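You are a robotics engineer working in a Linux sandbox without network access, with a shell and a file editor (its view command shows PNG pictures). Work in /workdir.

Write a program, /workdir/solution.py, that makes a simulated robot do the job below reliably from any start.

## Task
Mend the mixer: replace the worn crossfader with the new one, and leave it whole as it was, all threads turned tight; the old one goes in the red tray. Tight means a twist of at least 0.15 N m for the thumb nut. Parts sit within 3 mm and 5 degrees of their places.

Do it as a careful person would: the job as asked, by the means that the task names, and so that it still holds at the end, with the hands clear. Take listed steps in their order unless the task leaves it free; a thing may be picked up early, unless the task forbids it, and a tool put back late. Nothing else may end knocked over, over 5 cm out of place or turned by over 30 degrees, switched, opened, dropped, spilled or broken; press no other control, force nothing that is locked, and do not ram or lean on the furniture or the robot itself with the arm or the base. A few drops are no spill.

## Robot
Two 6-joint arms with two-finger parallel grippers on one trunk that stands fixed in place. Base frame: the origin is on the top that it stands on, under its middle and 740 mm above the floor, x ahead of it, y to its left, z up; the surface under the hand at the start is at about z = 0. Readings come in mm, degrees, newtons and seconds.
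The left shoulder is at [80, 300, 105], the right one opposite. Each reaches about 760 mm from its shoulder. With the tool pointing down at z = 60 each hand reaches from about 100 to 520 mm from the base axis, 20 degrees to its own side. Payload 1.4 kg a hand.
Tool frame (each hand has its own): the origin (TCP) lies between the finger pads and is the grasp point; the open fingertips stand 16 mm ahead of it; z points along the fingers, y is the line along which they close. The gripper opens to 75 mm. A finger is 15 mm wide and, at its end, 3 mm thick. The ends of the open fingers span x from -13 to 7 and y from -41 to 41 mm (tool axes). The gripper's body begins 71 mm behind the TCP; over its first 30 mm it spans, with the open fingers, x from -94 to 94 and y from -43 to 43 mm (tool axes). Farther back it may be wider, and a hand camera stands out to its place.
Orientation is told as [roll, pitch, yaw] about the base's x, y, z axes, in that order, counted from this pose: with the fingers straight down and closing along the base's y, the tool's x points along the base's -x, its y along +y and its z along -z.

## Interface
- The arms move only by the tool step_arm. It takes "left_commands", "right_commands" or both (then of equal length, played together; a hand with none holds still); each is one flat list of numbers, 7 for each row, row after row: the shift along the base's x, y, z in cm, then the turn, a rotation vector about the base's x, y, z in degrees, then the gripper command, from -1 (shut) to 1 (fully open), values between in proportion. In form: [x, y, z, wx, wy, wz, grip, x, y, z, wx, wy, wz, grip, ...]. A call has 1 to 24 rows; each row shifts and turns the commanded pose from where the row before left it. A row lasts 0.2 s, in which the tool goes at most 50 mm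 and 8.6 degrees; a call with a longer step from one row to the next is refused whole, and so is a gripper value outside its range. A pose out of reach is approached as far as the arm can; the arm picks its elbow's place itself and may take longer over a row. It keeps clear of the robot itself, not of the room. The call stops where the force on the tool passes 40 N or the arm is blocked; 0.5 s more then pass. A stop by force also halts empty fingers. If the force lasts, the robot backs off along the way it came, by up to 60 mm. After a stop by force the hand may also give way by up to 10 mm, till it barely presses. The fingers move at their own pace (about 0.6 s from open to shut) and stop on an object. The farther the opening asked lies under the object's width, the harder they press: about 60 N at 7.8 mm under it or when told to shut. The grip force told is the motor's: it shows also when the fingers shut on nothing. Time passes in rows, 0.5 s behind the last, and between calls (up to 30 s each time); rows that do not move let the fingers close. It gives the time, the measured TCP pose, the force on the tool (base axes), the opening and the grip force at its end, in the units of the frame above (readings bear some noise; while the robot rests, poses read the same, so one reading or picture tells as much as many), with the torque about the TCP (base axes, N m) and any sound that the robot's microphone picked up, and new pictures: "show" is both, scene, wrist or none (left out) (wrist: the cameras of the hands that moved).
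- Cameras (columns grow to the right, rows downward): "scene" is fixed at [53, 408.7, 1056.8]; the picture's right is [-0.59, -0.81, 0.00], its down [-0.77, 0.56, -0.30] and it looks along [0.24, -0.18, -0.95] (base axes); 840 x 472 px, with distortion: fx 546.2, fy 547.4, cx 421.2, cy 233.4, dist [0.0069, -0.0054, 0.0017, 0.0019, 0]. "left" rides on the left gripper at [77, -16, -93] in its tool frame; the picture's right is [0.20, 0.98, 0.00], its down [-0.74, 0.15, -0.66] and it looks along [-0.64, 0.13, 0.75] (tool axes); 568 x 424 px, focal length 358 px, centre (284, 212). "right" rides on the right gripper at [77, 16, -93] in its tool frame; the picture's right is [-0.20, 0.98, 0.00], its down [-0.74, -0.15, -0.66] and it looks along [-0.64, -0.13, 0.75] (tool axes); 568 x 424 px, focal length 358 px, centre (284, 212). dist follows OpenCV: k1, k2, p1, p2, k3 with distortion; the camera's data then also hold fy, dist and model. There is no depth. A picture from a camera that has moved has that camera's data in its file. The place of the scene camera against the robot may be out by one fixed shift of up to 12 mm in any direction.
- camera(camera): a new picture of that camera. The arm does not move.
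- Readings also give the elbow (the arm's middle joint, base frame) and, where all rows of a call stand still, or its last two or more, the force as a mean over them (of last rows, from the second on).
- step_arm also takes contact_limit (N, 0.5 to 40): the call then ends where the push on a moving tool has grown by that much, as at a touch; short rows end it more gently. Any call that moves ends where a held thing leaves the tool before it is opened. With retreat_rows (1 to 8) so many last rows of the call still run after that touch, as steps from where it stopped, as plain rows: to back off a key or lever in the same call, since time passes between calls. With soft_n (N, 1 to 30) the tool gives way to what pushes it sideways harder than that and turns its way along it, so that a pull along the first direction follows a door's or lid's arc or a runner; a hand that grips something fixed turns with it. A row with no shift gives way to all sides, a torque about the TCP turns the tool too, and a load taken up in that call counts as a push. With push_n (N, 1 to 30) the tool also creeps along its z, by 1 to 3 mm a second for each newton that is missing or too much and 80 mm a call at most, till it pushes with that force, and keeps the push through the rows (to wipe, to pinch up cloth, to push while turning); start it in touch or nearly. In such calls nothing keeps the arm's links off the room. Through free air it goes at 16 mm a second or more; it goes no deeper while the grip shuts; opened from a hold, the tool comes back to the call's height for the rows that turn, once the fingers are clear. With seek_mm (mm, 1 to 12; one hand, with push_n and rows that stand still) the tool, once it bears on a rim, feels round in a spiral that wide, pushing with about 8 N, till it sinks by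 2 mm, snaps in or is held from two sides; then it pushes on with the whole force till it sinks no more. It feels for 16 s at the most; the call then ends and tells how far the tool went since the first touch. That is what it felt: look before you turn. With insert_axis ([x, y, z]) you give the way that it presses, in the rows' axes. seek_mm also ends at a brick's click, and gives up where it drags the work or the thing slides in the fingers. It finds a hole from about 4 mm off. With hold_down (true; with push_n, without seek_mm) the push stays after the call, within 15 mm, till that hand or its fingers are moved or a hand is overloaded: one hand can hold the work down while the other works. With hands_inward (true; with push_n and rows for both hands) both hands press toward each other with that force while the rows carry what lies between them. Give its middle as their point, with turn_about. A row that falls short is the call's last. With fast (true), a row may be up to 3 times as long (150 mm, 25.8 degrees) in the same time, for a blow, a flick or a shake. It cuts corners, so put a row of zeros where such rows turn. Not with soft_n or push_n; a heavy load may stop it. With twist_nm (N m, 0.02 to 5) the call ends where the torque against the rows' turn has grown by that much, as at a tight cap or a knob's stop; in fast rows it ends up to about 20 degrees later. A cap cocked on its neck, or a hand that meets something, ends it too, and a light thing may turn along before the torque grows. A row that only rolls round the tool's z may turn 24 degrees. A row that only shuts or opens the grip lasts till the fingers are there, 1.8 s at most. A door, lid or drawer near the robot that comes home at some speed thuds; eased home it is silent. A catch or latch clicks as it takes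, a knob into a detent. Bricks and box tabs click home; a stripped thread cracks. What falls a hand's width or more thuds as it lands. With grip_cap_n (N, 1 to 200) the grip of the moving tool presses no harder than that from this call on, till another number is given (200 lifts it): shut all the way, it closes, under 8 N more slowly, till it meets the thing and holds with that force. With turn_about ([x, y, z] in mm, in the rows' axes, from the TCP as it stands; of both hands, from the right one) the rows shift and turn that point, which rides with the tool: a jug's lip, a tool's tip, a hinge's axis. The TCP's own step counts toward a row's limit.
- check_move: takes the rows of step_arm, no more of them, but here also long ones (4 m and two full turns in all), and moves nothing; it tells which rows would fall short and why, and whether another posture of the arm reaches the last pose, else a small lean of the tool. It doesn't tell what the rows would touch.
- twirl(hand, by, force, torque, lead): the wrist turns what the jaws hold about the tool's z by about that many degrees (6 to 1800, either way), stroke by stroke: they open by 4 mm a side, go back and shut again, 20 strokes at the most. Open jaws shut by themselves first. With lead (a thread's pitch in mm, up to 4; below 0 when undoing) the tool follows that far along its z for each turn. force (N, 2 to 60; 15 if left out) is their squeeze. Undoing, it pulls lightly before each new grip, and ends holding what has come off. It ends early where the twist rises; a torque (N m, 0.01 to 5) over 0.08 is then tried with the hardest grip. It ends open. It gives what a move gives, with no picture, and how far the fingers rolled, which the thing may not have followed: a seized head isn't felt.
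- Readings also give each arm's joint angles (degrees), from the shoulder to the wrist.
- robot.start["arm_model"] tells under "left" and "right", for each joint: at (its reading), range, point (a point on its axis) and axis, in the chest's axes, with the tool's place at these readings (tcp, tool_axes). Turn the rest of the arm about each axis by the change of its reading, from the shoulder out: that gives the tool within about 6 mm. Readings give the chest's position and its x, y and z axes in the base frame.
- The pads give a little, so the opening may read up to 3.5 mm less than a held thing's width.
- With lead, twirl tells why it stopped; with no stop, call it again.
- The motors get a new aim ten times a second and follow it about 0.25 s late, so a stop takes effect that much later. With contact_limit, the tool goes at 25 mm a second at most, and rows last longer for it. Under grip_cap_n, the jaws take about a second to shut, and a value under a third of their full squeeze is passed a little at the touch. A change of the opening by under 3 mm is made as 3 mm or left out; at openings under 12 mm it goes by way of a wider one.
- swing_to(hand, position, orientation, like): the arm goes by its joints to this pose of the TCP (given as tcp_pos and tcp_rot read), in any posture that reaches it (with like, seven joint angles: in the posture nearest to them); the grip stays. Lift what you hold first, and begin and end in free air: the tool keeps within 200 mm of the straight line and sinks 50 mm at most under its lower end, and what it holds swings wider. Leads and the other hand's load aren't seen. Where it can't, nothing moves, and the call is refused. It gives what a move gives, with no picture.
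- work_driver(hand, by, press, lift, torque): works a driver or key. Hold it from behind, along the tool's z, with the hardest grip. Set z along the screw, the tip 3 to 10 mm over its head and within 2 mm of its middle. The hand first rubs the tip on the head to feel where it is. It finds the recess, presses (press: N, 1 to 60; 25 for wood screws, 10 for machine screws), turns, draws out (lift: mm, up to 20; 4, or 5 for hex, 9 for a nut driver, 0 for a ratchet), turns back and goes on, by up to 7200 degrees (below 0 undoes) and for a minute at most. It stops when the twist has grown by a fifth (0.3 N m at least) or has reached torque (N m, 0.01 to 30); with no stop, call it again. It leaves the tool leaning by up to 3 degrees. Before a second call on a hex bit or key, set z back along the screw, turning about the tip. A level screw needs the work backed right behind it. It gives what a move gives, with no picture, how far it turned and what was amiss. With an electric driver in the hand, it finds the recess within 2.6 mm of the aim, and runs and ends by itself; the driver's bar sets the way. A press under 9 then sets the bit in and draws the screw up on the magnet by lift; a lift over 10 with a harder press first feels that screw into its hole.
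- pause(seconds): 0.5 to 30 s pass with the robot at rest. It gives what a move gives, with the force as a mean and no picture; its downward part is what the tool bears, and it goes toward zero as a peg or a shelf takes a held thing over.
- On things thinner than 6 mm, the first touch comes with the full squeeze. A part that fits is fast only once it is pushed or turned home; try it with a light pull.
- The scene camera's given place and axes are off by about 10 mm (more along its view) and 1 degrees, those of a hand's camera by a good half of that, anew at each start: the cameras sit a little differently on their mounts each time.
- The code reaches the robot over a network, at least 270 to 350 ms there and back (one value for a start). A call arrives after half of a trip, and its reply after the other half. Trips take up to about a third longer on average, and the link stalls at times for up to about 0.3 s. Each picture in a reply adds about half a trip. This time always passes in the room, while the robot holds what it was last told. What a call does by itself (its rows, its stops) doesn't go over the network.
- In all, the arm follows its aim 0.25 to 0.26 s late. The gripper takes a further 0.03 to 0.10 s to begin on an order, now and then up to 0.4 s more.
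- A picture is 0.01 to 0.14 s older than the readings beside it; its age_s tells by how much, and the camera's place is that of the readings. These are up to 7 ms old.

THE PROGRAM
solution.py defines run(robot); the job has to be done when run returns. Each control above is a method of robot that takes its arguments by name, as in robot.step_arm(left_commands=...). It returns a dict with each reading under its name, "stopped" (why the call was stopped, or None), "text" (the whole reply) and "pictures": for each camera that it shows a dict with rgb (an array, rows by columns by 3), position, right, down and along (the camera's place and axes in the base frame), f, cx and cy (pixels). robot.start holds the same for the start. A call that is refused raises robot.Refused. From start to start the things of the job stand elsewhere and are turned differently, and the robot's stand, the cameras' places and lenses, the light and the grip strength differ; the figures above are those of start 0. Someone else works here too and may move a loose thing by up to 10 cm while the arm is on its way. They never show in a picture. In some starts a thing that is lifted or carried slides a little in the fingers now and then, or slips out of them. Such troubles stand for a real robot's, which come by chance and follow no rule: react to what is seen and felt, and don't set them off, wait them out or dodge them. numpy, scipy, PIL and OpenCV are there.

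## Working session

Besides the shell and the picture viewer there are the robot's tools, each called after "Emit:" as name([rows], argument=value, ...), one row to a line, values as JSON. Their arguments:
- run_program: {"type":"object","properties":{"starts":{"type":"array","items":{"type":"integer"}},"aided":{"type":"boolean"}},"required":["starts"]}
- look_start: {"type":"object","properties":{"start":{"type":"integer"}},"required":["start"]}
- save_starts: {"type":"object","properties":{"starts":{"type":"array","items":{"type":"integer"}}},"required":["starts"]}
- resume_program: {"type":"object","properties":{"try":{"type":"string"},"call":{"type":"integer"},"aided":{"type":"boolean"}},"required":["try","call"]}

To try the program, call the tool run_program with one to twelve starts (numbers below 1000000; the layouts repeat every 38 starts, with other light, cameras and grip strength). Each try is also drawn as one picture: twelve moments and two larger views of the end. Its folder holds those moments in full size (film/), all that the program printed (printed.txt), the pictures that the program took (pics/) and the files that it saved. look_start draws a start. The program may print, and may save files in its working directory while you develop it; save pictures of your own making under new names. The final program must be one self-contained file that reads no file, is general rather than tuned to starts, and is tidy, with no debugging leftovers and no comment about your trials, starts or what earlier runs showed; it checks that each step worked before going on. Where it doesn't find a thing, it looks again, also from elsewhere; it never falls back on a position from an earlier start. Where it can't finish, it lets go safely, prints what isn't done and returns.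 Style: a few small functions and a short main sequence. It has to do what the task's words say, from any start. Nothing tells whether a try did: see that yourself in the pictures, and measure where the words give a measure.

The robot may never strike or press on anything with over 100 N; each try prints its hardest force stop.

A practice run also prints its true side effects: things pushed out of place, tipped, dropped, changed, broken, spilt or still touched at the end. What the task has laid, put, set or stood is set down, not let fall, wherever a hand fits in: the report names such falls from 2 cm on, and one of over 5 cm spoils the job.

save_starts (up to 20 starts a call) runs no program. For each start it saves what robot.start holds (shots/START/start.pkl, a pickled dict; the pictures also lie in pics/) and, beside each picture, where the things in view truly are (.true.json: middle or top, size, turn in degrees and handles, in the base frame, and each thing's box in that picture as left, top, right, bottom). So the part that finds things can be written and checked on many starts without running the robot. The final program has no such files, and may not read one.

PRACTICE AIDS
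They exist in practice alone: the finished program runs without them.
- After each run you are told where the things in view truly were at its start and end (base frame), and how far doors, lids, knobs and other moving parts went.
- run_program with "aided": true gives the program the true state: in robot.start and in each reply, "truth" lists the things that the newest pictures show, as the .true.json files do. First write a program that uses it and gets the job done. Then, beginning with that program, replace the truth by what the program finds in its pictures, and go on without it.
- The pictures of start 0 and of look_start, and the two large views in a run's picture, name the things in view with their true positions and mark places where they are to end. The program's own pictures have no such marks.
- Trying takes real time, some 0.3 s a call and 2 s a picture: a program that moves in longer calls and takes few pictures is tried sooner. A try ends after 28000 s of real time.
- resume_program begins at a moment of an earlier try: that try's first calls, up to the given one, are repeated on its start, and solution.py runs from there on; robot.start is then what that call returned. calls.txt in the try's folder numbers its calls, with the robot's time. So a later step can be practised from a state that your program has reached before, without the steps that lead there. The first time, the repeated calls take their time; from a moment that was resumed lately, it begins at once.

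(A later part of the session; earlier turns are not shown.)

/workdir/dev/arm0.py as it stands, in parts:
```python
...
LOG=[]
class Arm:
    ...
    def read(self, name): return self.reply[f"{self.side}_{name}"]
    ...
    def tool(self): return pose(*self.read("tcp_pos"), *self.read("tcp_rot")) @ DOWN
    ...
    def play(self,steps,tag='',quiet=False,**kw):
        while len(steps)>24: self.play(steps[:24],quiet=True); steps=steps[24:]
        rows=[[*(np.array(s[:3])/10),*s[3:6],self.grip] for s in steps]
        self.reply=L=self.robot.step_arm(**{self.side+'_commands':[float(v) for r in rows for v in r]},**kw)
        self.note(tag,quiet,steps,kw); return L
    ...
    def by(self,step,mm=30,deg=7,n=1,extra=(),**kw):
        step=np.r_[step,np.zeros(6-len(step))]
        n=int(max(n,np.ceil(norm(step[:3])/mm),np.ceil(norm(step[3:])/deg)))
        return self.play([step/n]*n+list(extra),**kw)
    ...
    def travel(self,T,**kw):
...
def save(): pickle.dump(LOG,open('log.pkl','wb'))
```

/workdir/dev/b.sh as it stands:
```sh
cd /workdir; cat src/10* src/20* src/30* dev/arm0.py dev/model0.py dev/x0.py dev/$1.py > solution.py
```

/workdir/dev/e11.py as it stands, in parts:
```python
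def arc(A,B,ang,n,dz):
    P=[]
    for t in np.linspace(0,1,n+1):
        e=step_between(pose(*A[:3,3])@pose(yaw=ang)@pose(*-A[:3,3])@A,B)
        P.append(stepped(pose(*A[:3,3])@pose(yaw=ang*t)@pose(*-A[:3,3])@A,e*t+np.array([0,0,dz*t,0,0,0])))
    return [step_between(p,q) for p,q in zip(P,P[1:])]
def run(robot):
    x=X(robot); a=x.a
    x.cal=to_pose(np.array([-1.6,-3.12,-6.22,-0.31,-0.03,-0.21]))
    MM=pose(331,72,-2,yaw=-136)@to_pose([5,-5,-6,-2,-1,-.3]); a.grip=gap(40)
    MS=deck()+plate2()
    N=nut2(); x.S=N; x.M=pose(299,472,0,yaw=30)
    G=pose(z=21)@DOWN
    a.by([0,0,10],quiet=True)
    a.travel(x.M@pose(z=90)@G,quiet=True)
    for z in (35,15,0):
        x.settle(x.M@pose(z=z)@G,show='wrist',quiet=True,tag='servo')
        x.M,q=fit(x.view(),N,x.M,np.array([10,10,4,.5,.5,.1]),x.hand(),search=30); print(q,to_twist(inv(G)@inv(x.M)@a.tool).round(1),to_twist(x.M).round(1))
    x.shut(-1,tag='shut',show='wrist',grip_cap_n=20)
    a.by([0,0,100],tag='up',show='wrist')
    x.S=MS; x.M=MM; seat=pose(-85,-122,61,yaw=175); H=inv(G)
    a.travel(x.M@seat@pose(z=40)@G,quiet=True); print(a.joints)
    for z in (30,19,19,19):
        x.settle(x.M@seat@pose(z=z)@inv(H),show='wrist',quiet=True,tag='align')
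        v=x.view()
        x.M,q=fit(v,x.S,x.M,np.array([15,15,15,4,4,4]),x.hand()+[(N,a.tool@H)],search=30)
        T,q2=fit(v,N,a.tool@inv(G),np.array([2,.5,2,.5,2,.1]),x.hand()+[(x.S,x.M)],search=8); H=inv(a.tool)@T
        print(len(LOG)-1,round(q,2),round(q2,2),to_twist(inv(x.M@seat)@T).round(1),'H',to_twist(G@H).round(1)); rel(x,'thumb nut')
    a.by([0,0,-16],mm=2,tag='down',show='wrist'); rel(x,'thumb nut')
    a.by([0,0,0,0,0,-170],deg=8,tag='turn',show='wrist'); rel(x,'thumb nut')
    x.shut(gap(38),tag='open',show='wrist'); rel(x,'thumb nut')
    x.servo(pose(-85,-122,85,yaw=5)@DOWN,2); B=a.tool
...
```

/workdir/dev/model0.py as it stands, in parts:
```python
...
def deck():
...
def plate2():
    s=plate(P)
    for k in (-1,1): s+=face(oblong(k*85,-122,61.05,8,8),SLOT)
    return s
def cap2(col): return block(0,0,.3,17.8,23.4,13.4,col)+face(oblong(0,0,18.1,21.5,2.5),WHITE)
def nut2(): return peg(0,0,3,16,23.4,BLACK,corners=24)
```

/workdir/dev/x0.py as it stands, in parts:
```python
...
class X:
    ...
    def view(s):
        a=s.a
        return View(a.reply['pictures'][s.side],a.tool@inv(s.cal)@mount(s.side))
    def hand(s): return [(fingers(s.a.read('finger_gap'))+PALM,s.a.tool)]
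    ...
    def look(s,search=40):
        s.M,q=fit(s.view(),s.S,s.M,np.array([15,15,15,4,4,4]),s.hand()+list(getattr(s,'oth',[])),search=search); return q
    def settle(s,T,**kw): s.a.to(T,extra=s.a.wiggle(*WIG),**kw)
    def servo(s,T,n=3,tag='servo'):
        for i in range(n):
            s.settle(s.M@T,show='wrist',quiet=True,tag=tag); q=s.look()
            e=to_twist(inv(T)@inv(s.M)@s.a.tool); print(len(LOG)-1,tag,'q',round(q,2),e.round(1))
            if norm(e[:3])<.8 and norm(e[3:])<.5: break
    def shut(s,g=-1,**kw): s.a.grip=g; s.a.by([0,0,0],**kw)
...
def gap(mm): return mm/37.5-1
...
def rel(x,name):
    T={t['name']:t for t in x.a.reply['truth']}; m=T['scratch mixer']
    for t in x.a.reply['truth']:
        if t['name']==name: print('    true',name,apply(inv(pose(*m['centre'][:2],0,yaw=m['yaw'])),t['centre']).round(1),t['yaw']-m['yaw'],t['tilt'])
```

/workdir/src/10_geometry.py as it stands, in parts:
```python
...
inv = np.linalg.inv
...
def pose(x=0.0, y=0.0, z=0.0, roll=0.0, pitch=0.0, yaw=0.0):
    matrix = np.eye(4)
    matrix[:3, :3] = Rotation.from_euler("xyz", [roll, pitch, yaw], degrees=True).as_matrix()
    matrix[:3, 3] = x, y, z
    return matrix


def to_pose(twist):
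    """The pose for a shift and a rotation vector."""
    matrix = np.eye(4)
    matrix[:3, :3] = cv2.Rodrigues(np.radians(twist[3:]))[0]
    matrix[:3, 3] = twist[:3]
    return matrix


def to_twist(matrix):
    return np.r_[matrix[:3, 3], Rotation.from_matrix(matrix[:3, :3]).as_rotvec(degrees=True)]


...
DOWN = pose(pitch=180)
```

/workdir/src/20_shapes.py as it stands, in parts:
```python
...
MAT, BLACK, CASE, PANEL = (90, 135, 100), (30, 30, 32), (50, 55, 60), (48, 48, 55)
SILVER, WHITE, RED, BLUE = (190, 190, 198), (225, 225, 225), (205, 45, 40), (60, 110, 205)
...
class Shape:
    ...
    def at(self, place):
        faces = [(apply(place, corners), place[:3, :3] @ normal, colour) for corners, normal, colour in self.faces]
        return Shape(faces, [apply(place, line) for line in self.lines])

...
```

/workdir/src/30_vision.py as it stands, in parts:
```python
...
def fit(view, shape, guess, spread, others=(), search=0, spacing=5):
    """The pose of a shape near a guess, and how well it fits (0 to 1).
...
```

```bash
cd /workdir && sed 's/stops so far: 1, the hardest at 40 N//' runs/015_start2/printed.txt | grep -v "nut \[-2" | cut -c1-250
```

```text
0.41923836073883286 [  0.5   5.  -36.9  -0.1  -0.3  -0.4] [300.5 469.4  -1.3  -0.   -0.   30. ]
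0.4206022340332862 [  4.3   0.  -18.6  -0.2  -0.1   0.1] [303.8 472.3  -5.1  -0.   -0.   30. ]
0.35457776170433414 [-2.4  0.6  2.5 -0.   0.1  0.1] [302.  470.1  -1.4  -0.   -0.   30. ]
5 shut [303.4, 472.1, 17.0] [-0.1, 0.1, 30.1] F [0.7, 0.6, -0.3] T [-0.01, 0.03, 0.02] gap 23.1 16.3 
6 up [303.7, 470.4, 115.2] [-0.2, 0.4, 29.8] F [-3.2, -1.4, -1.7] T [0.01, 0.03, 0.04] gap 23.1 16.4 
[ 10.8   5.  101.4  75.7  90.4  49.8]
8 0.81 0.59 [ 0.4  0.8 26.9  0.3 -0.9  0. ] H [ 0.1  0.   0.2  0.   0.1 -0. ]
    true thumb nut [ -83.4 -121.6   99. ] 257.0 1
9 0.81 0.53 [ 0.2  0.1 19.2 -0.1 -0.1 -0. ] H [ 0.1  0.   0.2  0.   0.1 -0. ]
    true thumb nut [ -84.1 -120.9   91. ] 257.0 2
10 0.82 0.55 [-0.9  0.6 18.7  0.   0.1 -0.2] H [ 0.   0.   0.3  0.   0.  -0. ]
    true thumb nut [ -82.7 -120.9   91. ] 257.0 2
11 0.81 0.54 [ 0.7 -0.5 18.5  0.   0.  -0. ] H [ 0.1  0.   0.2  0.   0.1 -0. ]
    true thumb nut [ -83.4 -120.2   90. ] 257.0 2
12 down [304.9, 216.5, 84.4] [1.6, 1.7, 38.9] F [-0.7, 0.3, -1.5] T [0.06, 0.01, -0.04] gap 23.1 15.8 
    true thumb nut [ -85.6 -120.9   76. ] 256.0 1
13 turn [305.4, 216.7, 80.0] [1.1, 2.2, -130.8] F [1.4, -1.4, -1.3] T [0.0, 0.08, 0.05] gap 23.1 17.1 
    true thumb nut [ -85.6 -120.9   75. ] 83.0 0
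14 open [305.4, 215.6, 82.2] [1.6, 2.4, -131.1] F [0.9, -0.6, 0.8] T [0.02, 0.01, 0.02] gap 38.0 0.0 
    true thumb nut [ -85.6 -120.9   75. ] 83.0 0
15 servo q 0.63 [-4.7 -1.8 -2.5  0.1 -0.9  0. ]
16 servo q 0.61 [-0.6  0.2 -0.2  0.1 -0.   0.1]
18 servo q 0.65 [-4.   1.1  2.3 -0.2 -0.9 -0.3]
19 servo q 0.69 [-0.7 -0.2 -0.3  0.1  0.3 -0.1]
Traceback (most recent call last):
  File "solution.py", line 560, in run
    a.grip=-1; r=a.play([np.zeros(6)]+arc(A,B,-170,21,0),tag='turn',twist_nm=.25,show='wrist' if i%4==3 else None); rel(x,'thumb nut') if i%4==3 else 0
                 ~~~~~~^^^^^^^^^^^^^^^^^^^^^^^^^^^^^^^^^^^^^^^^^^^^^^^^^^^^^^^^^^^^^^^^^^^^^^^^^^^^^^^^^^^^^^^^^^^
  File "solution.py", line 396, in play
    self.reply=L=self.robot.step_arm(**{self.side+'_commands':[float(v) for r in rows for v in r]},**kw)
                 ~~~~~~~~~~~~~~~~~~~^^^^^^^^^^^^^^^^^^^^^^^^^^^^^^^^^^^^^^^^^^^^^^^^^^^^^^^^^^^^^^^^^^^^
Refused: show must be both, scene, wrist or none
```

```bash
cd /workdir && tail -2 runs/015_start2/calls.txt
python3 - <<'E'
s=open('/workdir/dev/e11.py').read()
s=s[:s.index('def run')]+'''def run(robot):
    x=X(robot); a=x.a
    x.cal=to_pose(np.array([-1.6,-3.12,-6.22,-0.31,-0.03,-0.21]))
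    x.M=pose(331,72,-2,yaw=-136)@to_pose([5,-5,-6,-2,-1,-.3]); a.grip=gap(38)
    x.S=deck()+plate2()+nut2().at(pose(-85,-122,67))
    a.by([0,0,0],show='wrist'); x.look()
    a.by([0,0,0,0,0,-170],deg=8,quiet=True)
    x.servo(pose(-85,-122,84,yaw=5)@DOWN,2); B=a.tool
    a.by([0,0,0,0,0,170],deg=8,quiet=True)
    x.servo(pose(-85,-122,84,yaw=175)@DOWN,2); A=a.tool
    for i in range(16):
        a.grip=-1; r=a.play([np.zeros(6)]+arc(A,B,-170,21,0),tag='turn',twist_nm=.25,show='wrist' if i%4==3 else 'none'); rel(x,'thumb nut') if i%4==3 else 0
        if r['stopped']: break
        a.grip=gap(38); a.play([np.zeros(6)]+arc(B,A,170,21,0),tag='back',quiet=True)
    a.by([0,0,0],n=2,show='wrist'); rel(x,'thumb nut')
    for i in range(6): a.by([0,0,0,0,0,-5],deg=2,tag='more',show='wrist'); rel(x,'thumb nut')
    save()
'''
open('/workdir/dev/e12.py','w').write(s)
E
sh dev/b.sh e12
```

```text
317 1062.7 s step_arm
318 1065.9 s step_arm
```

Emit:
resume_program(try="015_start2", call=318, aided=true)

```text
start 2: the program ran to its end; ended at 1245 s after 37 calls; force stops 0; side effects: scratch nut1 is still touched; picture: runs/016_start2/film.png
truly, at the start (base frame, mm): scratch mixer middle [330.0, 68.0, 38.0], turned -135.0 degrees; face plate middle [277.0, 121.0, 69.0], turned -135.0 degrees; new crossfader middle [100.0, 58.0, 10.0], turned -4.0 degrees; thumb nut middle [304.0, 214.0, 69.0], turned -135.0 degrees; black fader cap middle [328.0, 120.0, 72.0], turned -135.0 degrees; thumb nut middle [183.0, 94.0, 69.0], turned -135.0 degrees; black fader cap middle [277.0, 69.0, 72.0], turned -135.0 degrees; red fader cap middle [254.0, 144.0, 72.0], turned -135.0 degrees; worn crossfader middle [254.0, 144.0, 54.0], turned -135.0 degrees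; scrap tray top [402.0, 316.0, 4.0], turned -101.0 degrees; red tray middle [402.0, 316.0, 13.0], turned -101.0 degrees; cable tie tub middle [354.0, -382.0, 56.0], turned -135.0 degrees; jack packet middle [262.0, -460.0, 20.0], turned -128.0 degrees; leaflet middle [774.0, 220.0, 133.0], turned -126.0 degrees; contact cleaner tin middle [177.0, -544.0, 70.0], turned -135.0 degrees
truly, at the end (base frame, mm): scratch mixer middle [330.0, 68.0, 38.0], turned -135.0 degrees; face plate middle [278.0, 120.0, 69.0], turned -135.0 degrees; new crossfader middle [100.0, 58.0, 10.0], turned -4.0 degrees; thumb nut middle [260.0, 476.0, 8.0], turned 6.0 degrees; black fader cap middle [219.0, 425.0, 9.0], turned -89.0 degrees; thumb nut middle [305.0, 214.0, 69.0], turned 104.0 degrees; black fader cap middle [259.0, 423.0, 9.0], turned -88.0 degrees; red fader cap middle [300.0, 424.0, 9.0], turned -89.0 degrees; scrap tray top [402.0, 316.0, 4.0], turned -101.0 degrees; red tray middle [402.0, 316.0, 13.0], turned -101.0 degrees; cable tie tub middle [354.0, -382.0, 56.0], turned -135.0 degrees; jack packet middle [262.0, -460.0, 20.0], turned -128.0 degrees; contact cleaner tin middle [177.0, -544.0, 70.0], turned -135.0 degrees
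8.    8.] 141.0 0
    true thumb nut [ -85.6 -120.9   71. ] 170.0 0
23 turn [306.3, 217.4, 78.3] [-1.3, 0.7, -130.3] F [2.8, -1.1, 1.8] T [0.05, 0.04, 0.05] gap 23.1 16.9 stops so far: 1, the hardest at 40 N
25 turn [306.6, 217.0, 78.1] [-1.2, 0.8, -130.8] F [-1.4, 1.8, -0.6] T [-0.09, -0.05, 0.1] gap 23.1 16.5 stops so far: 1, the hardest at 40 N
27 turn [306.7, 217.7, 78.2] [-1.0, 0.7, -130.4] F [1.7, -0.3, 1.5] T [-0.02, 0.01, 0.07] gap 22.8 16.5 stops so far: 1, the hardest at 40 N
29 turn [304.9, 215.4, 78.5] [-0.8, 0.0, -123.4] F [0.2, 1.6, -0.7] T [0.05, 0.16, -0.05] gap 22.8 16.4 stops so far: 1, the hardest at 40 N stopped in row 22 (left hand): the torque grew by the amount asked; the commanded pose is now the measured one
    true thumb nut [-239. -338.    8.] 141.0 0
    true thumb nut [ -85.6 -120.9   69. ] 241.0 0
30  [304.7, 214.7, 78.6] [-0.8, 0.0, -123.5] F [-1.1, 1.4, 0.4] T [0.08, 0.15, -0.16] gap 22.8 15.6 stops so far: 1, the hardest at 40 N
    true thumb nut [-239. -338.    8.] 141.0 0
    true thumb nut [ -85.6 -120.9   69. ] 241.0 0
31 more [304.8, 214.9, 78.6] [-0.8, -0.1, -125.6] F [2.0, -0.5, 0.1] T [-0.05, 0.09, 0.25] gap 22.8 16.2 stops so far: 1, the hardest at 40 N
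    true thumb nut [-239. -338.    8.] 141.0 0
    true thumb nut [ -85.6 -120.9   69. ] 240.0 0
32 more [304.7, 215.8, 78.3] [-0.8, -0.2, -131.0] F [1.4, -0.6, 1.5] T [0.08, 0.13, 0.23] gap 23.1 18.2 stops so far: 1, the hardest at 40 N
    true thumb nut [-239. -338.    8.] 141.0 0
    true thumb nut [ -85.6 -120.9   69. ] 239.0 0
33 more [303.6, 215.0, 78.3] [-1.0, -0.5, -136.4] F [0.5, -1.2, 1.1] T [0.04, 0.1, 0.19] gap 23.1 18.6 stops so far: 1, the hardest at 40 N
    true thumb nut [-239. -338.    8.] 141.0 0
    true thumb nut [ -85.6 -120.9   69. ] 239.0 0
34 more [302.7, 214.6, 78.2] [-1.1, -0.6, -141.6] F [0.4, -1.9, 1.7] T [0.01, 0.04, 0.11] gap 23.1 18.1 stops so far: 1, the hardest at 40 N
    true thumb nut [-239. -338.    8.] 141.0 0
    true thumb nut [ -85.6 -120.9   69. ] 239.0 0
35 more [302.1, 213.6, 77.7] [-1.0, -0.5, -145.3] F [0.9, 0.4, 1.4] T [-0.12, 0.08, 0.0] gap 22.8 16.7 stops so far: 1, the hardest at 40 N
    true thumb nut [-239. -338.    8.] 141.0 0
    true thumb nut [ -85.6 -120.9   69. ] 239.0 0
36 more [301.6, 213.4, 77.6] [-1.6, 0.7, -146.6] F [1.4, 1.0, -0.4] T [-0.02, 0.15, 0.0] gap 22.8 16.2 stops so far: 1, the hardest at 40 N
    true thumb nut [-239. -338.    8.] 141.0 0
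    true thumb nut [ -85.6 -120.9   69. ] 239.0 0
```

```bash
cd /workdir && sed 's/stops so far: 1, the hardest at 40 N//' runs/016_start2/printed.txt | grep -v "nut \[-2" | cut -c1-250
```

```text
0  [304.6, 215.2, 83.7] [1.5, 2.3, 38.8] F [0.9, 0.2, -0.7] T [0.03, -0.03, 0.02] gap 38.0 0.0 
2 servo q 0.52 [ 0.4 -4.9 -1.4 -2.3  4.1  3.2]
3 servo q 0.59 [-2.4  0.7  4.1 -1.1  0.8 -0.3]
5 servo q 0.68 [-1.7  3.6  4.  -0.5  0.1 -0.1]
6 servo q 0.7 [-1.  -0.7  0.1  0.1  0.  -0.1]
7 turn [306.4, 216.5, 78.3] [-1.2, 0.8, -130.5] F [2.9, 0.8, 2.4] T [-0.07, 0.03, 0.02] gap 23.4 16.1 
9 turn [307.2, 217.9, 78.4] [-1.1, 1.0, -130.9] F [2.8, 0.7, 1.3] T [0.1, 0.21, -0.05] gap 23.1 16.3 
11 turn [307.1, 218.1, 77.8] [-1.0, 1.0, -130.7] F [-0.6, 1.5, 0.2] T [0.1, 0.04, 0.03] gap 23.1 15.9 
13 turn [306.5, 216.9, 78.5] [-1.1, 0.9, -130.4] F [0.5, -0.7, 1.5] T [-0.15, -0.01, 0.04] gap 23.1 16.3 
    true thumb nut [ -85.6 -120.9   73. ] 125.0 0
15 turn [307.0, 217.6, 78.2] [-1.1, 0.9, -130.9] F [2.7, -0.3, 2.3] T [0.05, 0.11, -0.04] gap 22.8 15.8 
17 turn [306.7, 217.3, 78.0] [-1.0, 0.8, -130.5] F [2.5, 0.1, 1.5] T [-0.04, -0.06, 0.09] gap 23.1 16.6 
19 turn [306.8, 218.1, 78.2] [-1.1, 0.8, -130.3] F [1.8, -0.2, 2.8] T [-0.04, 0.13, 0.06] gap 23.1 16.3 
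21 turn [307.1, 218.3, 78.6] [-1.1, 0.8, -130.3] F [1.2, 0.8, 3.6] T [0.05, 0.11, 0.07] gap 22.8 16.6 
    true thumb nut [ -85.6 -120.9   71. ] 170.0 0
23 turn [306.3, 217.4, 78.3] [-1.3, 0.7, -130.3] F [2.8, -1.1, 1.8] T [0.05, 0.04, 0.05] gap 23.1 16.9 
25 turn [306.6, 217.0, 78.1] [-1.2, 0.8, -130.8] F [-1.4, 1.8, -0.6] T [-0.09, -0.05, 0.1] gap 23.1 16.5 
27 turn [306.7, 217.7, 78.2] [-1.0, 0.7, -130.4] F [1.7, -0.3, 1.5] T [-0.02, 0.01, 0.07] gap 22.8 16.5 
29 turn [304.9, 215.4, 78.5] [-0.8, 0.0, -123.4] F [0.2, 1.6, -0.7] T [0.05, 0.16, -0.05] gap 22.8 16.4  stopped in row 22 (left hand): the torque grew by the amount asked; the commanded pose is now the measured one
    true thumb nut [ -85.6 -120.9   69. ] 241.0 0
30  [304.7, 214.7, 78.6] [-0.8, 0.0, -123.5] F [-1.1, 1.4, 0.4] T [0.08, 0.15, -0.16] gap 22.8 15.6 
    true thumb nut [ -85.6 -120.9   69. ] 241.0 0
31 more [304.8, 214.9, 78.6] [-0.8, -0.1, -125.6] F [2.0, -0.5, 0.1] T [-0.05, 0.09, 0.25] gap 22.8 16.2 
    true thumb nut [ -85.6 -120.9   69. ] 240.0 0
32 more [304.7, 215.8, 78.3] [-0.8, -0.2, -131.0] F [1.4, -0.6, 1.5] T [0.08, 0.13, 0.23] gap 23.1 18.2 
    true thumb nut [ -85.6 -120.9   69. ] 239.0 0
33 more [303.6, 215.0, 78.3] [-1.0, -0.5, -136.4] F [0.5, -1.2, 1.1] T [0.04, 0.1, 0.19] gap 23.1 18.6 
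    true thumb nut [ -85.6 -120.9   69. ] 239.0 0
34 more [302.7, 214.6, 78.2] [-1.1, -0.6, -141.6] F [0.4, -1.9, 1.7] T [0.01, 0.04, 0.11] gap 23.1 18.1 
    true thumb nut [ -85.6 -120.9   69. ] 239.0 0
35 more [302.1, 213.6, 77.7] [-1.0, -0.5, -145.3] F [0.9, 0.4, 1.4] T [-0.12, 0.08, 0.0] gap 22.8 16.7 
    true thumb nut [ -85.6 -120.9   69. ] 239.0 0
36 more [301.6, 213.4, 77.6] [-1.6, 0.7, -146.6] F [1.4, 1.0, -0.4] T [-0.02, 0.15, 0.0] gap 22.8 16.2 
    true thumb nut [ -85.6 -120.9   69. ] 239.0 0
```

```bash
cd /workdir; tail -1 runs/016_start2/calls.txt
cat > dev/e13.py <<'E'
def run(robot):
    x=X(robot); a=x.a
    x.cal=to_pose(np.array([-1.6,-3.12,-6.22,-0.31,-0.03,-0.21]))
    MM=x.M=pose(331,72,-2,yaw=-136)@to_pose([5,-5,-6,-2,-1,-.3]); a.grip=gap(38)
    MS=x.S=deck()+plate2()+nut2().at(pose(-85,-122,61))
    a.by([0,0,0],quiet=True); a.by([0,0,0,0,0,100],deg=8,quiet=True,show='wrist'); x.look()
    x.servo(pose(-85,-122,83,yaw=90)@DOWN,2)
    x.shut(-1,grip_cap_n=200,tag='shut')
    a.by([0,0,0,0,0,-30],deg=2,twist_nm=.35,tag='twist',show='wrist'); rel(x,'thumb nut')
    for i in range(6): a.by([0,0,0,0,0,-4],deg=2,tag='more',show='wrist' if i==5 else 'none')
    rel(x,'thumb nut')
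    x.shut(gap(38),quiet=True); x.servo(pose(-85,-122,83,yaw=90)@DOWN,1); x.shut(-1,tag='shut')
    for i in range(8): a.by([0,0,0,0,0,1.5],deg=2,tag='undo',show='wrist' if i==7 else 'none')
    rel(x,'thumb nut')
    a.by([0,0,0,0,0,-30],deg=2,twist_nm=.35,tag='twist',show='wrist'); rel(x,'thumb nut')
    x.shut(gap(40),quiet=True); a.by([0,0,40],quiet=True)
    for name,col,at,seat,G,w in (('black fader cap',BLACK,pose(259,423,0,yaw=-88),pose(-36,-38,63),pose(z=19,yaw=90)@DOWN,40),('red fader cap',RED,pose(300,424,0,yaw=1),pose(0,-107,63,yaw=90),pose(z=19)@DOWN,30)):
        N=cap2(col); x.S=N; x.M=pose(-3,-2,0)@at; a.grip=gap(w)
        a.travel(x.M@pose(z=100)@G,quiet=True)
        for z in (35,15,0):
            x.settle(x.M@pose(z=z)@G,show='wrist',quiet=True,tag='servo')
            x.M,q=fit(x.view(),N,x.M,np.array([10,10,4,1,1,5]),x.hand(),search=30); print(round(q,2),to_twist(inv(G)@inv(x.M)@a.tool).round(1),to_twist(x.M).round(1))
        x.shut(-1,tag='shut',show='wrist',grip_cap_n=200)
        a.by([0,0,100],tag='up',show='wrist')
        x.S=MS; x.M=MM; H=inv(G)
        a.travel(x.M@seat@pose(z=40)@G,quiet=True); print(a.joints)
        for z in (25,13,13,13):
            x.settle(x.M@seat@pose(z=z)@inv(H),show='wrist',quiet=True,tag='align')
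            v=x.view()
            x.M,q=fit(v,x.S,x.M,np.array([15,15,15,4,4,4]),x.hand()+[(N,a.tool@H)],search=30)
            T,q2=fit(v,N,a.tool@inv(G),np.array([2,2,2,2,2,2]),x.hand()+[(x.S,x.M)],search=8); H=inv(a.tool)@T
            print(len(LOG)-1,round(q,2),round(q2,2),to_twist(inv(x.M@seat)@T).round(1),'H',to_twist(G@H).round(1)); rel(x,name)
        a.by([0,0,-16],mm=2,tag='down',show='wrist'); rel(x,name)
        for i in range(6):
            r=a.by([0,0,-6],mm=3,tag='press',show='wrist')
            if 'heard' in r['text']: break
        rel(x,name)
        a.by([0,0,6*i+6],tag='ease'); x.shut(gap(w),tag='open'); a.by([0,0,40],show='wrist',quiet=True); rel(x,name)
    save()
E
sh dev/b.sh e13
```

```text
355 1244.7 s step_arm
```

Emit:
resume_program(try="016_start2", call=355, aided=true)

```text
start 2: the program ran to its end; ended at 1383 s after 65 calls; force stops 0; side effects: none; picture: runs/017_start2/film.png
truly, at the start (base frame, mm): scratch mixer middle [330.0, 68.0, 38.0], turned -135.0 degrees; face plate middle [277.0, 121.0, 69.0], turned -135.0 degrees; new crossfader middle [100.0, 58.0, 10.0], turned -4.0 degrees; thumb nut middle [304.0, 214.0, 69.0], turned -135.0 degrees; black fader cap middle [328.0, 120.0, 72.0], turned -135.0 degrees; thumb nut middle [183.0, 94.0, 69.0], turned -135.0 degrees; black fader cap middle [277.0, 69.0, 72.0], turned -135.0 degrees; red fader cap middle [254.0, 144.0, 72.0], turned -135.0 degrees; worn crossfader middle [254.0, 144.0, 54.0], turned -135.0 degrees; scrap tray top [402.0, 316.0, 4.0], turned -101.0 degrees; red tray middle [402.0, 316.0, 13.0], turned -101.0 degrees; cable tie tub middle [354.0, -382.0, 56.0], turned -135.0 degrees; jack packet middle [262.0,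 -460.0, 20.0], turned -128.0 degrees; leaflet middle [774.0, 220.0, 133.0], turned -126.0 degrees; contact cleaner tin middle [177.0, -544.0, 70.0], turned -135.0 degrees
truly, at the end (base frame, mm): scratch mixer middle [330.0, 68.0, 38.0], turned -135.0 degrees; face plate middle [277.0, 120.0, 69.0], turned -135.0 degrees; new crossfader middle [100.0, 58.0, 10.0], turned -4.0 degrees; thumb nut middle [260.0, 476.0, 8.0], turned 6.0 degrees; black fader cap middle [219.0, 425.0, 9.0], turned -89.0 degrees; thumb nut middle [305.0, 214.0, 69.0], turned 97.0 degrees; black fader cap middle [329.0, 120.0, 72.0], turned -135.0 degrees; red fader cap middle [255.0, 144.0, 72.0], turned -134.0 degrees; worn crossfader middle [255.0, 144.0, 54.0], turned -135.0 degrees; scrap tray top [402.0, 316.0, 4.0], turned -101.0 degrees; cable tie tub middle [354.0, -382.0, 56.0], turned -135.0 degrees; red tray middle [402.0, 316.0, 13.0], turned -101.0 degrees; contact cleaner tin middle [177.0, -544.0, 70.0], turned -135.0 degrees
2.1, -1.7] T [-0.39, -0.21, 0.0] gap 23.4 54.2 stops so far: 1, the hardest at 40 N
45 open [329.1, 127.1, 79.3] [-0.8, 2.8, -45.9] F [-0.1, 1.5, -0.5] T [0.04, 0.0, 0.01] gap 39.6 0.1 stops so far: 1, the hardest at 40 N
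    true black fader cap [-173.9 -330.9    9. ] 46.0 0
    true black fader cap [-36.1 -37.5  72. ] 0.0 0
0.79 [  3.3   0.6 -38.5  -0.1  -0.3  -1.6] [ 2.997e+02  4.206e+02 -2.700e+00 -1.000e-01  0.000e+00 -2.000e-01]
0.74 [  2.2  -0.5 -16.1  -0.1   0.1  -0.1] [ 3.015e+02  4.215e+02 -4.200e+00 -2.000e-01 -0.000e+00 -3.000e-01]
0.68 [ 1.1 -0.2 -1.8 -0.1  0.1  0.4] [ 3.026e+02  4.216e+02 -4.200e+00 -3.000e-01 -1.000e-01  0.000e+00]
51 shut [301.4, 421.5, 16.5] [-0.2, 0.0, -0.3] F [0.5, 1.4, 1.3] T [-0.02, 0.01, 0.01] gap 13.5 53.7 stops so far: 1, the hardest at 40 N
52 up [300.6, 420.8, 111.7] [-0.4, 0.4, -0.3] F [-0.7, 0.0, -1.1] T [0.04, -0.03, 0.0] gap 13.5 54.2 stops so far: 1, the hardest at 40 N
[38.8  5.7 99.8 76.  89.4 -7.6]
54 0.67 0.74 [-2.3 -2.9 21.6 -0.7 -0.2 -0.5] H [-0.1 -0.1 -0.5 -0.8 -0.2 -0.1]
    true red fader cap [   3.5 -109.6   95. ] 0.0 2
55 0.65 0.82 [-1.  -0.6 13.8  0.1  0.3 -0.2] H [-0.7 -0.1 -0.1 -0.7  0.1 -0.1]
    true red fader cap [   1.4 -107.5   87. ] 0.0 2
56 0.66 0.8 [ 1.3  0.4 12.1  0.2 -0.5 -0. ] H [ 0.2  0.  -0.8 -0.5 -0.3 -0.2]
    true red fader cap [  -0.  -106.1   86. ] 0.0 2
57 0.65 0.8 [ 0.1 -0.2 11.9  0.   0.3 -0. ] H [ 0.7  0.1 -1.2 -0.4 -0.1 -0.2]
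    true red fader cap [   1.4 -107.5   86. ] 0.0 2
58 down [256.8, 149.0, 81.5] [-0.4, 2.4, -45.8] F [0.1, 0.9, 1.7] T [-0.04, -0.02, -0.02] gap 13.5 54.2 stops so far: 1, the hardest at 40 N
    true red fader cap [  -0.7 -106.8   74. ] 1.0 2
59 press [256.9, 148.8, 81.1] [-0.3, 2.3, -45.8] F [0.6, -0.3, 6.8] T [-0.07, 0.02, 0.01] gap 13.5 54.2 stops so far: 1, the hardest at 40 N
60 press [256.8, 148.7, 80.9] [-0.3, 2.2, -45.8] F [3.1, -1.9, 10.9] T [-0.07, 0.01, -0.01] gap 13.5 53.6 stops so far: 1, the hardest at 40 N
61 press [257.4, 149.0, 79.6] [-0.2, 1.8, -45.7] F [2.6, -2.0, 15.0] T [-0.08, 0.02, 0.0] gap 13.5 54.3 heard: snap stops so far: 1, the hardest at 40 N
    true red fader cap [  -0.7 -106.8   72. ] 1.0 2
62 ease [256.6, 149.4, 80.5] [-0.3, 2.0, -45.7] F [-1.5, 1.3, -1.0] T [-0.06, 0.03, -0.01] gap 13.5 53.7 stops so far: 1, the hardest at 40 N
63 open [257.1, 149.2, 80.3] [-0.3, 1.8, -45.7] F [0.3, 0.6, 0.7] T [0.03, -0.03, -0.03] gap 29.4 0.1 stops so far: 1, the hardest at 40 N
    true red fader cap [  -0.7 -106.8   72. ] 1.0 0
```

```bash
cd /workdir && sed 's/stops so far: 1, the hardest at 40 N//' runs/017_start2/printed.txt | grep -v "\[-[12][0-9][0-9]" | cut -c1-200
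```

```text
2 servo q 0.59 [ 1.8 -1.7  0.7  0.4  0.5 -0.8]
3 servo q 0.58 [-0.3  0.6  0.6  0.1 -0.  -0.1]
4 shut [305.7, 218.2, 81.1] [-1.6, 1.9, -46.1] F [0.0, 0.0, 0.1] T [-0.01, 0.0, 0.02] gap 22.8 53.6 
5 twist [305.8, 217.8, 81.0] [-1.9, 1.8, -50.4] F [-0.1, -0.1, 0.5] T [-0.08, 0.06, -0.05] gap 22.8 53.7  stopped in row 5 (left hand): the torque grew by the amount asked; the commanded pose is now t
    true thumb nut [ -85.6 -120.9   69. ] 235.0 0
6 more [305.7, 217.6, 81.1] [-1.9, 1.9, -51.4] F [0.3, -0.6, -0.1] T [0.0, -0.16, 0.32] gap 22.8 54.1 
7 more [305.8, 217.6, 81.0] [-1.9, 1.8, -54.9] F [-0.3, 0.3, 0.7] T [0.09, -0.28, 0.35] gap 22.8 54.3 
8 more [305.9, 217.6, 80.9] [-2.1, 1.7, -58.4] F [0.8, -0.3, -0.7] T [0.12, -0.27, 0.36] gap 22.8 53.8 
9 more [305.8, 218.0, 80.8] [-2.1, 1.6, -62.7] F [-0.5, -0.5, 1.2] T [-0.05, -0.11, 0.38] gap 22.8 54.2 
10 more [306.1, 217.6, 80.6] [-2.1, 1.4, -67.5] F [-1.0, 2.2, 0.6] T [-0.13, 0.04, 0.28] gap 22.4 54.5 
11 more [306.2, 217.0, 80.6] [-2.0, 1.7, -71.4] F [1.6, -1.0, 0.9] T [-0.17, 0.08, 0.28] gap 22.4 54.2 
    true thumb nut [ -85.6 -120.9   69. ] 227.0 0
13 servo q 0.6 [ 1.6 -1.1 -0.4 -0.4  0.4  1.1]
14 shut [304.3, 219.0, 81.9] [-0.7, 2.4, -47.2] F [0.9, 1.0, 1.3] T [-0.05, 0.2, 0.04] gap 22.4 54.1 
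15 undo [304.6, 219.4, 81.9] [-0.7, 2.3, -46.9] F [0.8, 0.5, 0.5] T [-0.18, 0.35, -0.09] gap 22.4 54.2 
16 undo [304.6, 219.4, 81.8] [-0.9, 2.2, -46.4] F [-0.3, 0.1, 0.2] T [-0.03, 0.21, -0.17] gap 22.4 54.2 
17 undo [304.2, 219.1, 81.9] [-0.8, 2.3, -45.6] F [-0.6, 3.1, -0.2] T [-0.16, 0.25, -0.37] gap 22.4 53.6 
18 undo [304.4, 219.5, 81.8] [-0.9, 2.1, -44.3] F [0.3, 1.2, 0.1] T [-0.06, 0.28, -0.31] gap 22.4 53.8 
19 undo [304.4, 219.4, 81.8] [-0.9, 2.0, -42.7] F [-0.6, 1.7, -0.7] T [-0.01, 0.23, -0.29] gap 22.4 54.7 
20 undo [304.5, 219.2, 81.9] [-0.9, 2.4, -41.3] F [0.7, -0.9, 1.2] T [0.06, 0.07, -0.35] gap 22.4 53.6 
21 undo [304.2, 219.2, 82.0] [-1.0, 2.4, -40.1] F [-1.4, 0.6, 0.2] T [0.1, 0.06, -0.38] gap 22.4 53.9 
22 undo [304.2, 219.2, 82.0] [-0.9, 2.3, -38.0] F [0.5, 0.1, 0.5] T [0.15, 0.02, -0.35] gap 22.4 53.5 
    true thumb nut [ -85.6 -120.9   69. ] 233.0 0
23 twist [304.0, 218.9, 81.9] [-0.9, 2.1, -39.2] F [0.1, 1.0, -0.1] T [-0.14, 0.09, -0.06] gap 22.4 54.1  stopped in row 5 (left hand): the torque grew by the amount asked; the commanded pose is now t
    true thumb nut [ -85.6 -120.9   69. ] 232.0 0
0.68 [  1.9   3.  -35.1   0.2  -0.5  -0.2] [ 2.568e+02  4.184e+02 -1.000e-01 -3.000e-01  2.000e-01 -8.830e+01]
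0.69 [  0.5   0.5 -14.9  -0.2  -0.3  -0.2] [ 2.580e+02  4.186e+02 -4.000e-01 -5.000e-01  4.000e-01 -8.840e+01]
0.66 [ 1.5 -0.7 -0.2 -0.   0.1 -0.1] [ 2.589e+02  4.188e+02 -9.000e-01 -6.000e-01  4.000e-01 -8.840e+01]
30 shut [257.3, 418.1, 18.4] [-0.2, 0.8, 1.7] F [-0.5, 0.3, -0.2] T [0.0, 0.0, 0.04] gap 23.4 53.6 
31 up [256.7, 417.6, 116.6] [-0.3, 1.1, 1.8] F [-2.1, -0.9, -1.6] T [0.02, 0.0, 0.04] gap 23.4 54.0 
[ 34.3  22.   80.2  79.5  89.3 -12.2]
33 0.88 0.64 [ 5.   1.7 18.2  0.4 -0.1 -0.2] H [ 0.   1.8  0.3  0.5 -0.  -0. ]
    true black fader cap [-30.4 -34.6  89. ] -1.0 1
34 0.89 0.61 [ 0.1  0.7 13.4 -0.1  0.3 -0.4] H [ 0.   1.5  0.5  0.2 -0.  -0. ]
    true black fader cap [-35.4 -35.4  84. ] -1.0 1
35 0.9 0.64 [ 0.3 -0.8 12.2  0.2 -0.1  0.1] H [ 0.   1.9  0.2  0.6 -0.  -0. ]
    true black fader cap [-35.4 -36.8  83. ] 0.0 2
36 0.88 0.62 [-0.7  0.5 13.7 -0.   0.2  0.2] H [ 0.   1.7  0.3  0.4 -0.  -0. ]
    true black fader cap [-35.4 -35.4  84. ] 0.0 2
37 down [329.6, 127.3, 83.0] [-0.8, 2.6, -45.7] F [0.7, 0.0, 5.0] T [-0.05, -0.02, -0.01] gap 23.4 53.7 
    true black fader cap [-36.1 -37.5  73. ] 0.0 2
38 press [329.4, 127.0, 82.7] [-0.8, 2.5, -45.8] F [2.1, -2.0, 7.0] T [-0.05, -0.05, -0.01] gap 23.4 53.9 
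39 press [329.3, 127.2, 82.5] [-0.7, 2.0, -45.8] F [1.8, -1.3, 10.7] T [-0.07, -0.03, 0.02] gap 23.4 54.0 
40 press [329.4, 127.5, 82.1] [-0.6, 1.6, -45.7] F [-0.1, -0.2, 12.4] T [-0.11, -0.03, 0.02] gap 23.4 54.2 
41 press [329.1, 127.2, 81.9] [-0.6, 1.3, -45.8] F [2.6, -1.7, 17.0] T [-0.1, -0.07, 0.01] gap 23.4 53.8 
42 press [329.0, 127.2, 81.6] [-0.5, 0.9, -45.8] F [2.0, -0.4, 17.3] T [-0.09, -0.03, 0.0] gap 23.4 54.0 
43 press [328.7, 127.5, 80.3] [-0.3, 0.4, -45.8] F [0.5, 0.0, 20.5] T [-0.07, 0.07, 0.01] gap 23.4 54.0 heard: snap 
    true black fader cap [-36.1 -37.5  72. ] 0.0 0
44 ease [328.2, 127.5, 82.1] [-0.7, 1.9, -45.9] F [-3.0, 2.1, -1.7] T [-0.39, -0.21, 0.0] gap 23.4 54.2 
45 open [329.1, 127.1, 79.3] [-0.8, 2.8, -45.9] F [-0.1, 1.5, -0.5] T [0.04, 0.0, 0.01] gap 39.6 0.1 
    true black fader cap [-36.1 -37.5  72. ] 0.0 0
0.79 [  3.3   0.6 -38.5  -0.1  -0.3  -1.6] [ 2.997e+02  4.206e+02 -2.700e+00 -1.000e-01  0.000e+00 -2.000e-01]
0.74 [  2.2  -0.5 -16.1  -0.1   0.1  -0.1] [ 3.015e+02  4.215e+02 -4.200e+00 -2.000e-01 -0.000e+00 -3.000e-01]
0.68 [ 1.1 -0.2 -1.8 -0.1  0.1  0.4] [ 3.026e+02  4.216e+02 -4.200e+00 -3.000e-01 -1.000e-01  0.000e+00]
51 shut [301.4, 421.5, 16.5] [-0.2, 0.0, -0.3] F [0.5, 1.4, 1.3] T [-0.02, 0.01, 0.01] gap 13.5 53.7 
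52 up [300.6, 420.8, 111.7] [-0.4, 0.4, -0.3] F [-0.7, 0.0, -1.1] T [0.04, -0.03, 0.0] gap 13.5 54.2 
[38.8  5.7 99.8 76.  89.4 -7.6]
54 0.67 0.74 [-2.3 -2.9 21.6 -0.7 -0.2 -0.5] H [-0.1 -0.1 -0.5 -0.8 -0.2 -0.1]
    true red fader cap [   3.5 -109.6   95. ] 0.0 2
55 0.65 0.82 [-1.  -0.6 13.8  0.1  0.3 -0.2] H [-0.7 -0.1 -0.1 -0.7  0.1 -0.1]
    true red fader cap [   1.4 -107.5   87. ] 0.0 2
56 0.66 0.8 [ 1.3  0.4 12.1  0.2 -0.5 -0. ] H [ 0.2  0.  -0.8 -0.5 -0.3 -0.2]
    true red fader cap [  -0.  -106.1   86. ] 0.0 2
57 0.65 0.8 [ 0.1 -0.2 11.9  0.   0.3 -0. ] H [ 0.7  0.1 -1.2 -0.4 -0.1 -0.2]
    true red fader cap [   1.4 -107.5   86. ] 0.0 2
58 down [256.8, 149.0, 81.5] [-0.4, 2.4, -45.8] F [0.1, 0.9, 1.7] T [-0.04, -0.02, -0.02] gap 13.5 54.2 
    true red fader cap [  -0.7 -106.8   74. ] 1.0 2
59 press [256.9, 148.8, 81.1] [-0.3, 2.3, -45.8] F [0.6, -0.3, 6.8] T [-0.07, 0.02, 0.01] gap 13.5 54.2 
60 press [256.8, 148.7, 80.9] [-0.3, 2.2, -45.8] F [3.1, -1.9, 10.9] T [-0.07, 0.01, -0.01] gap 13.5 53.6 
61 press [257.4, 149.0, 79.6] [-0.2, 1.8, -45.7] F [2.6, -2.0, 15.0] T [-0.08, 0.02, 0.0] gap 13.5 54.3 heard: snap 
    true red fader cap [  -0.7 -106.8   72. ] 1.0 2
62 ease [256.6, 149.4, 80.5] [-0.3, 2.0, -45.7] F [-1.5, 1.3, -1.0] T [-0.06, 0.03, -0.01] gap 13.5 53.7 
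63 open [257.1, 149.2, 80.3] [-0.3, 1.8, -45.7] F [0.3, 0.6, 0.7] T [0.03, -0.03, -0.03] gap 29.4 0.1 
    true red fader cap [  -0.7 -106.8   72. ] 1.0 0
```

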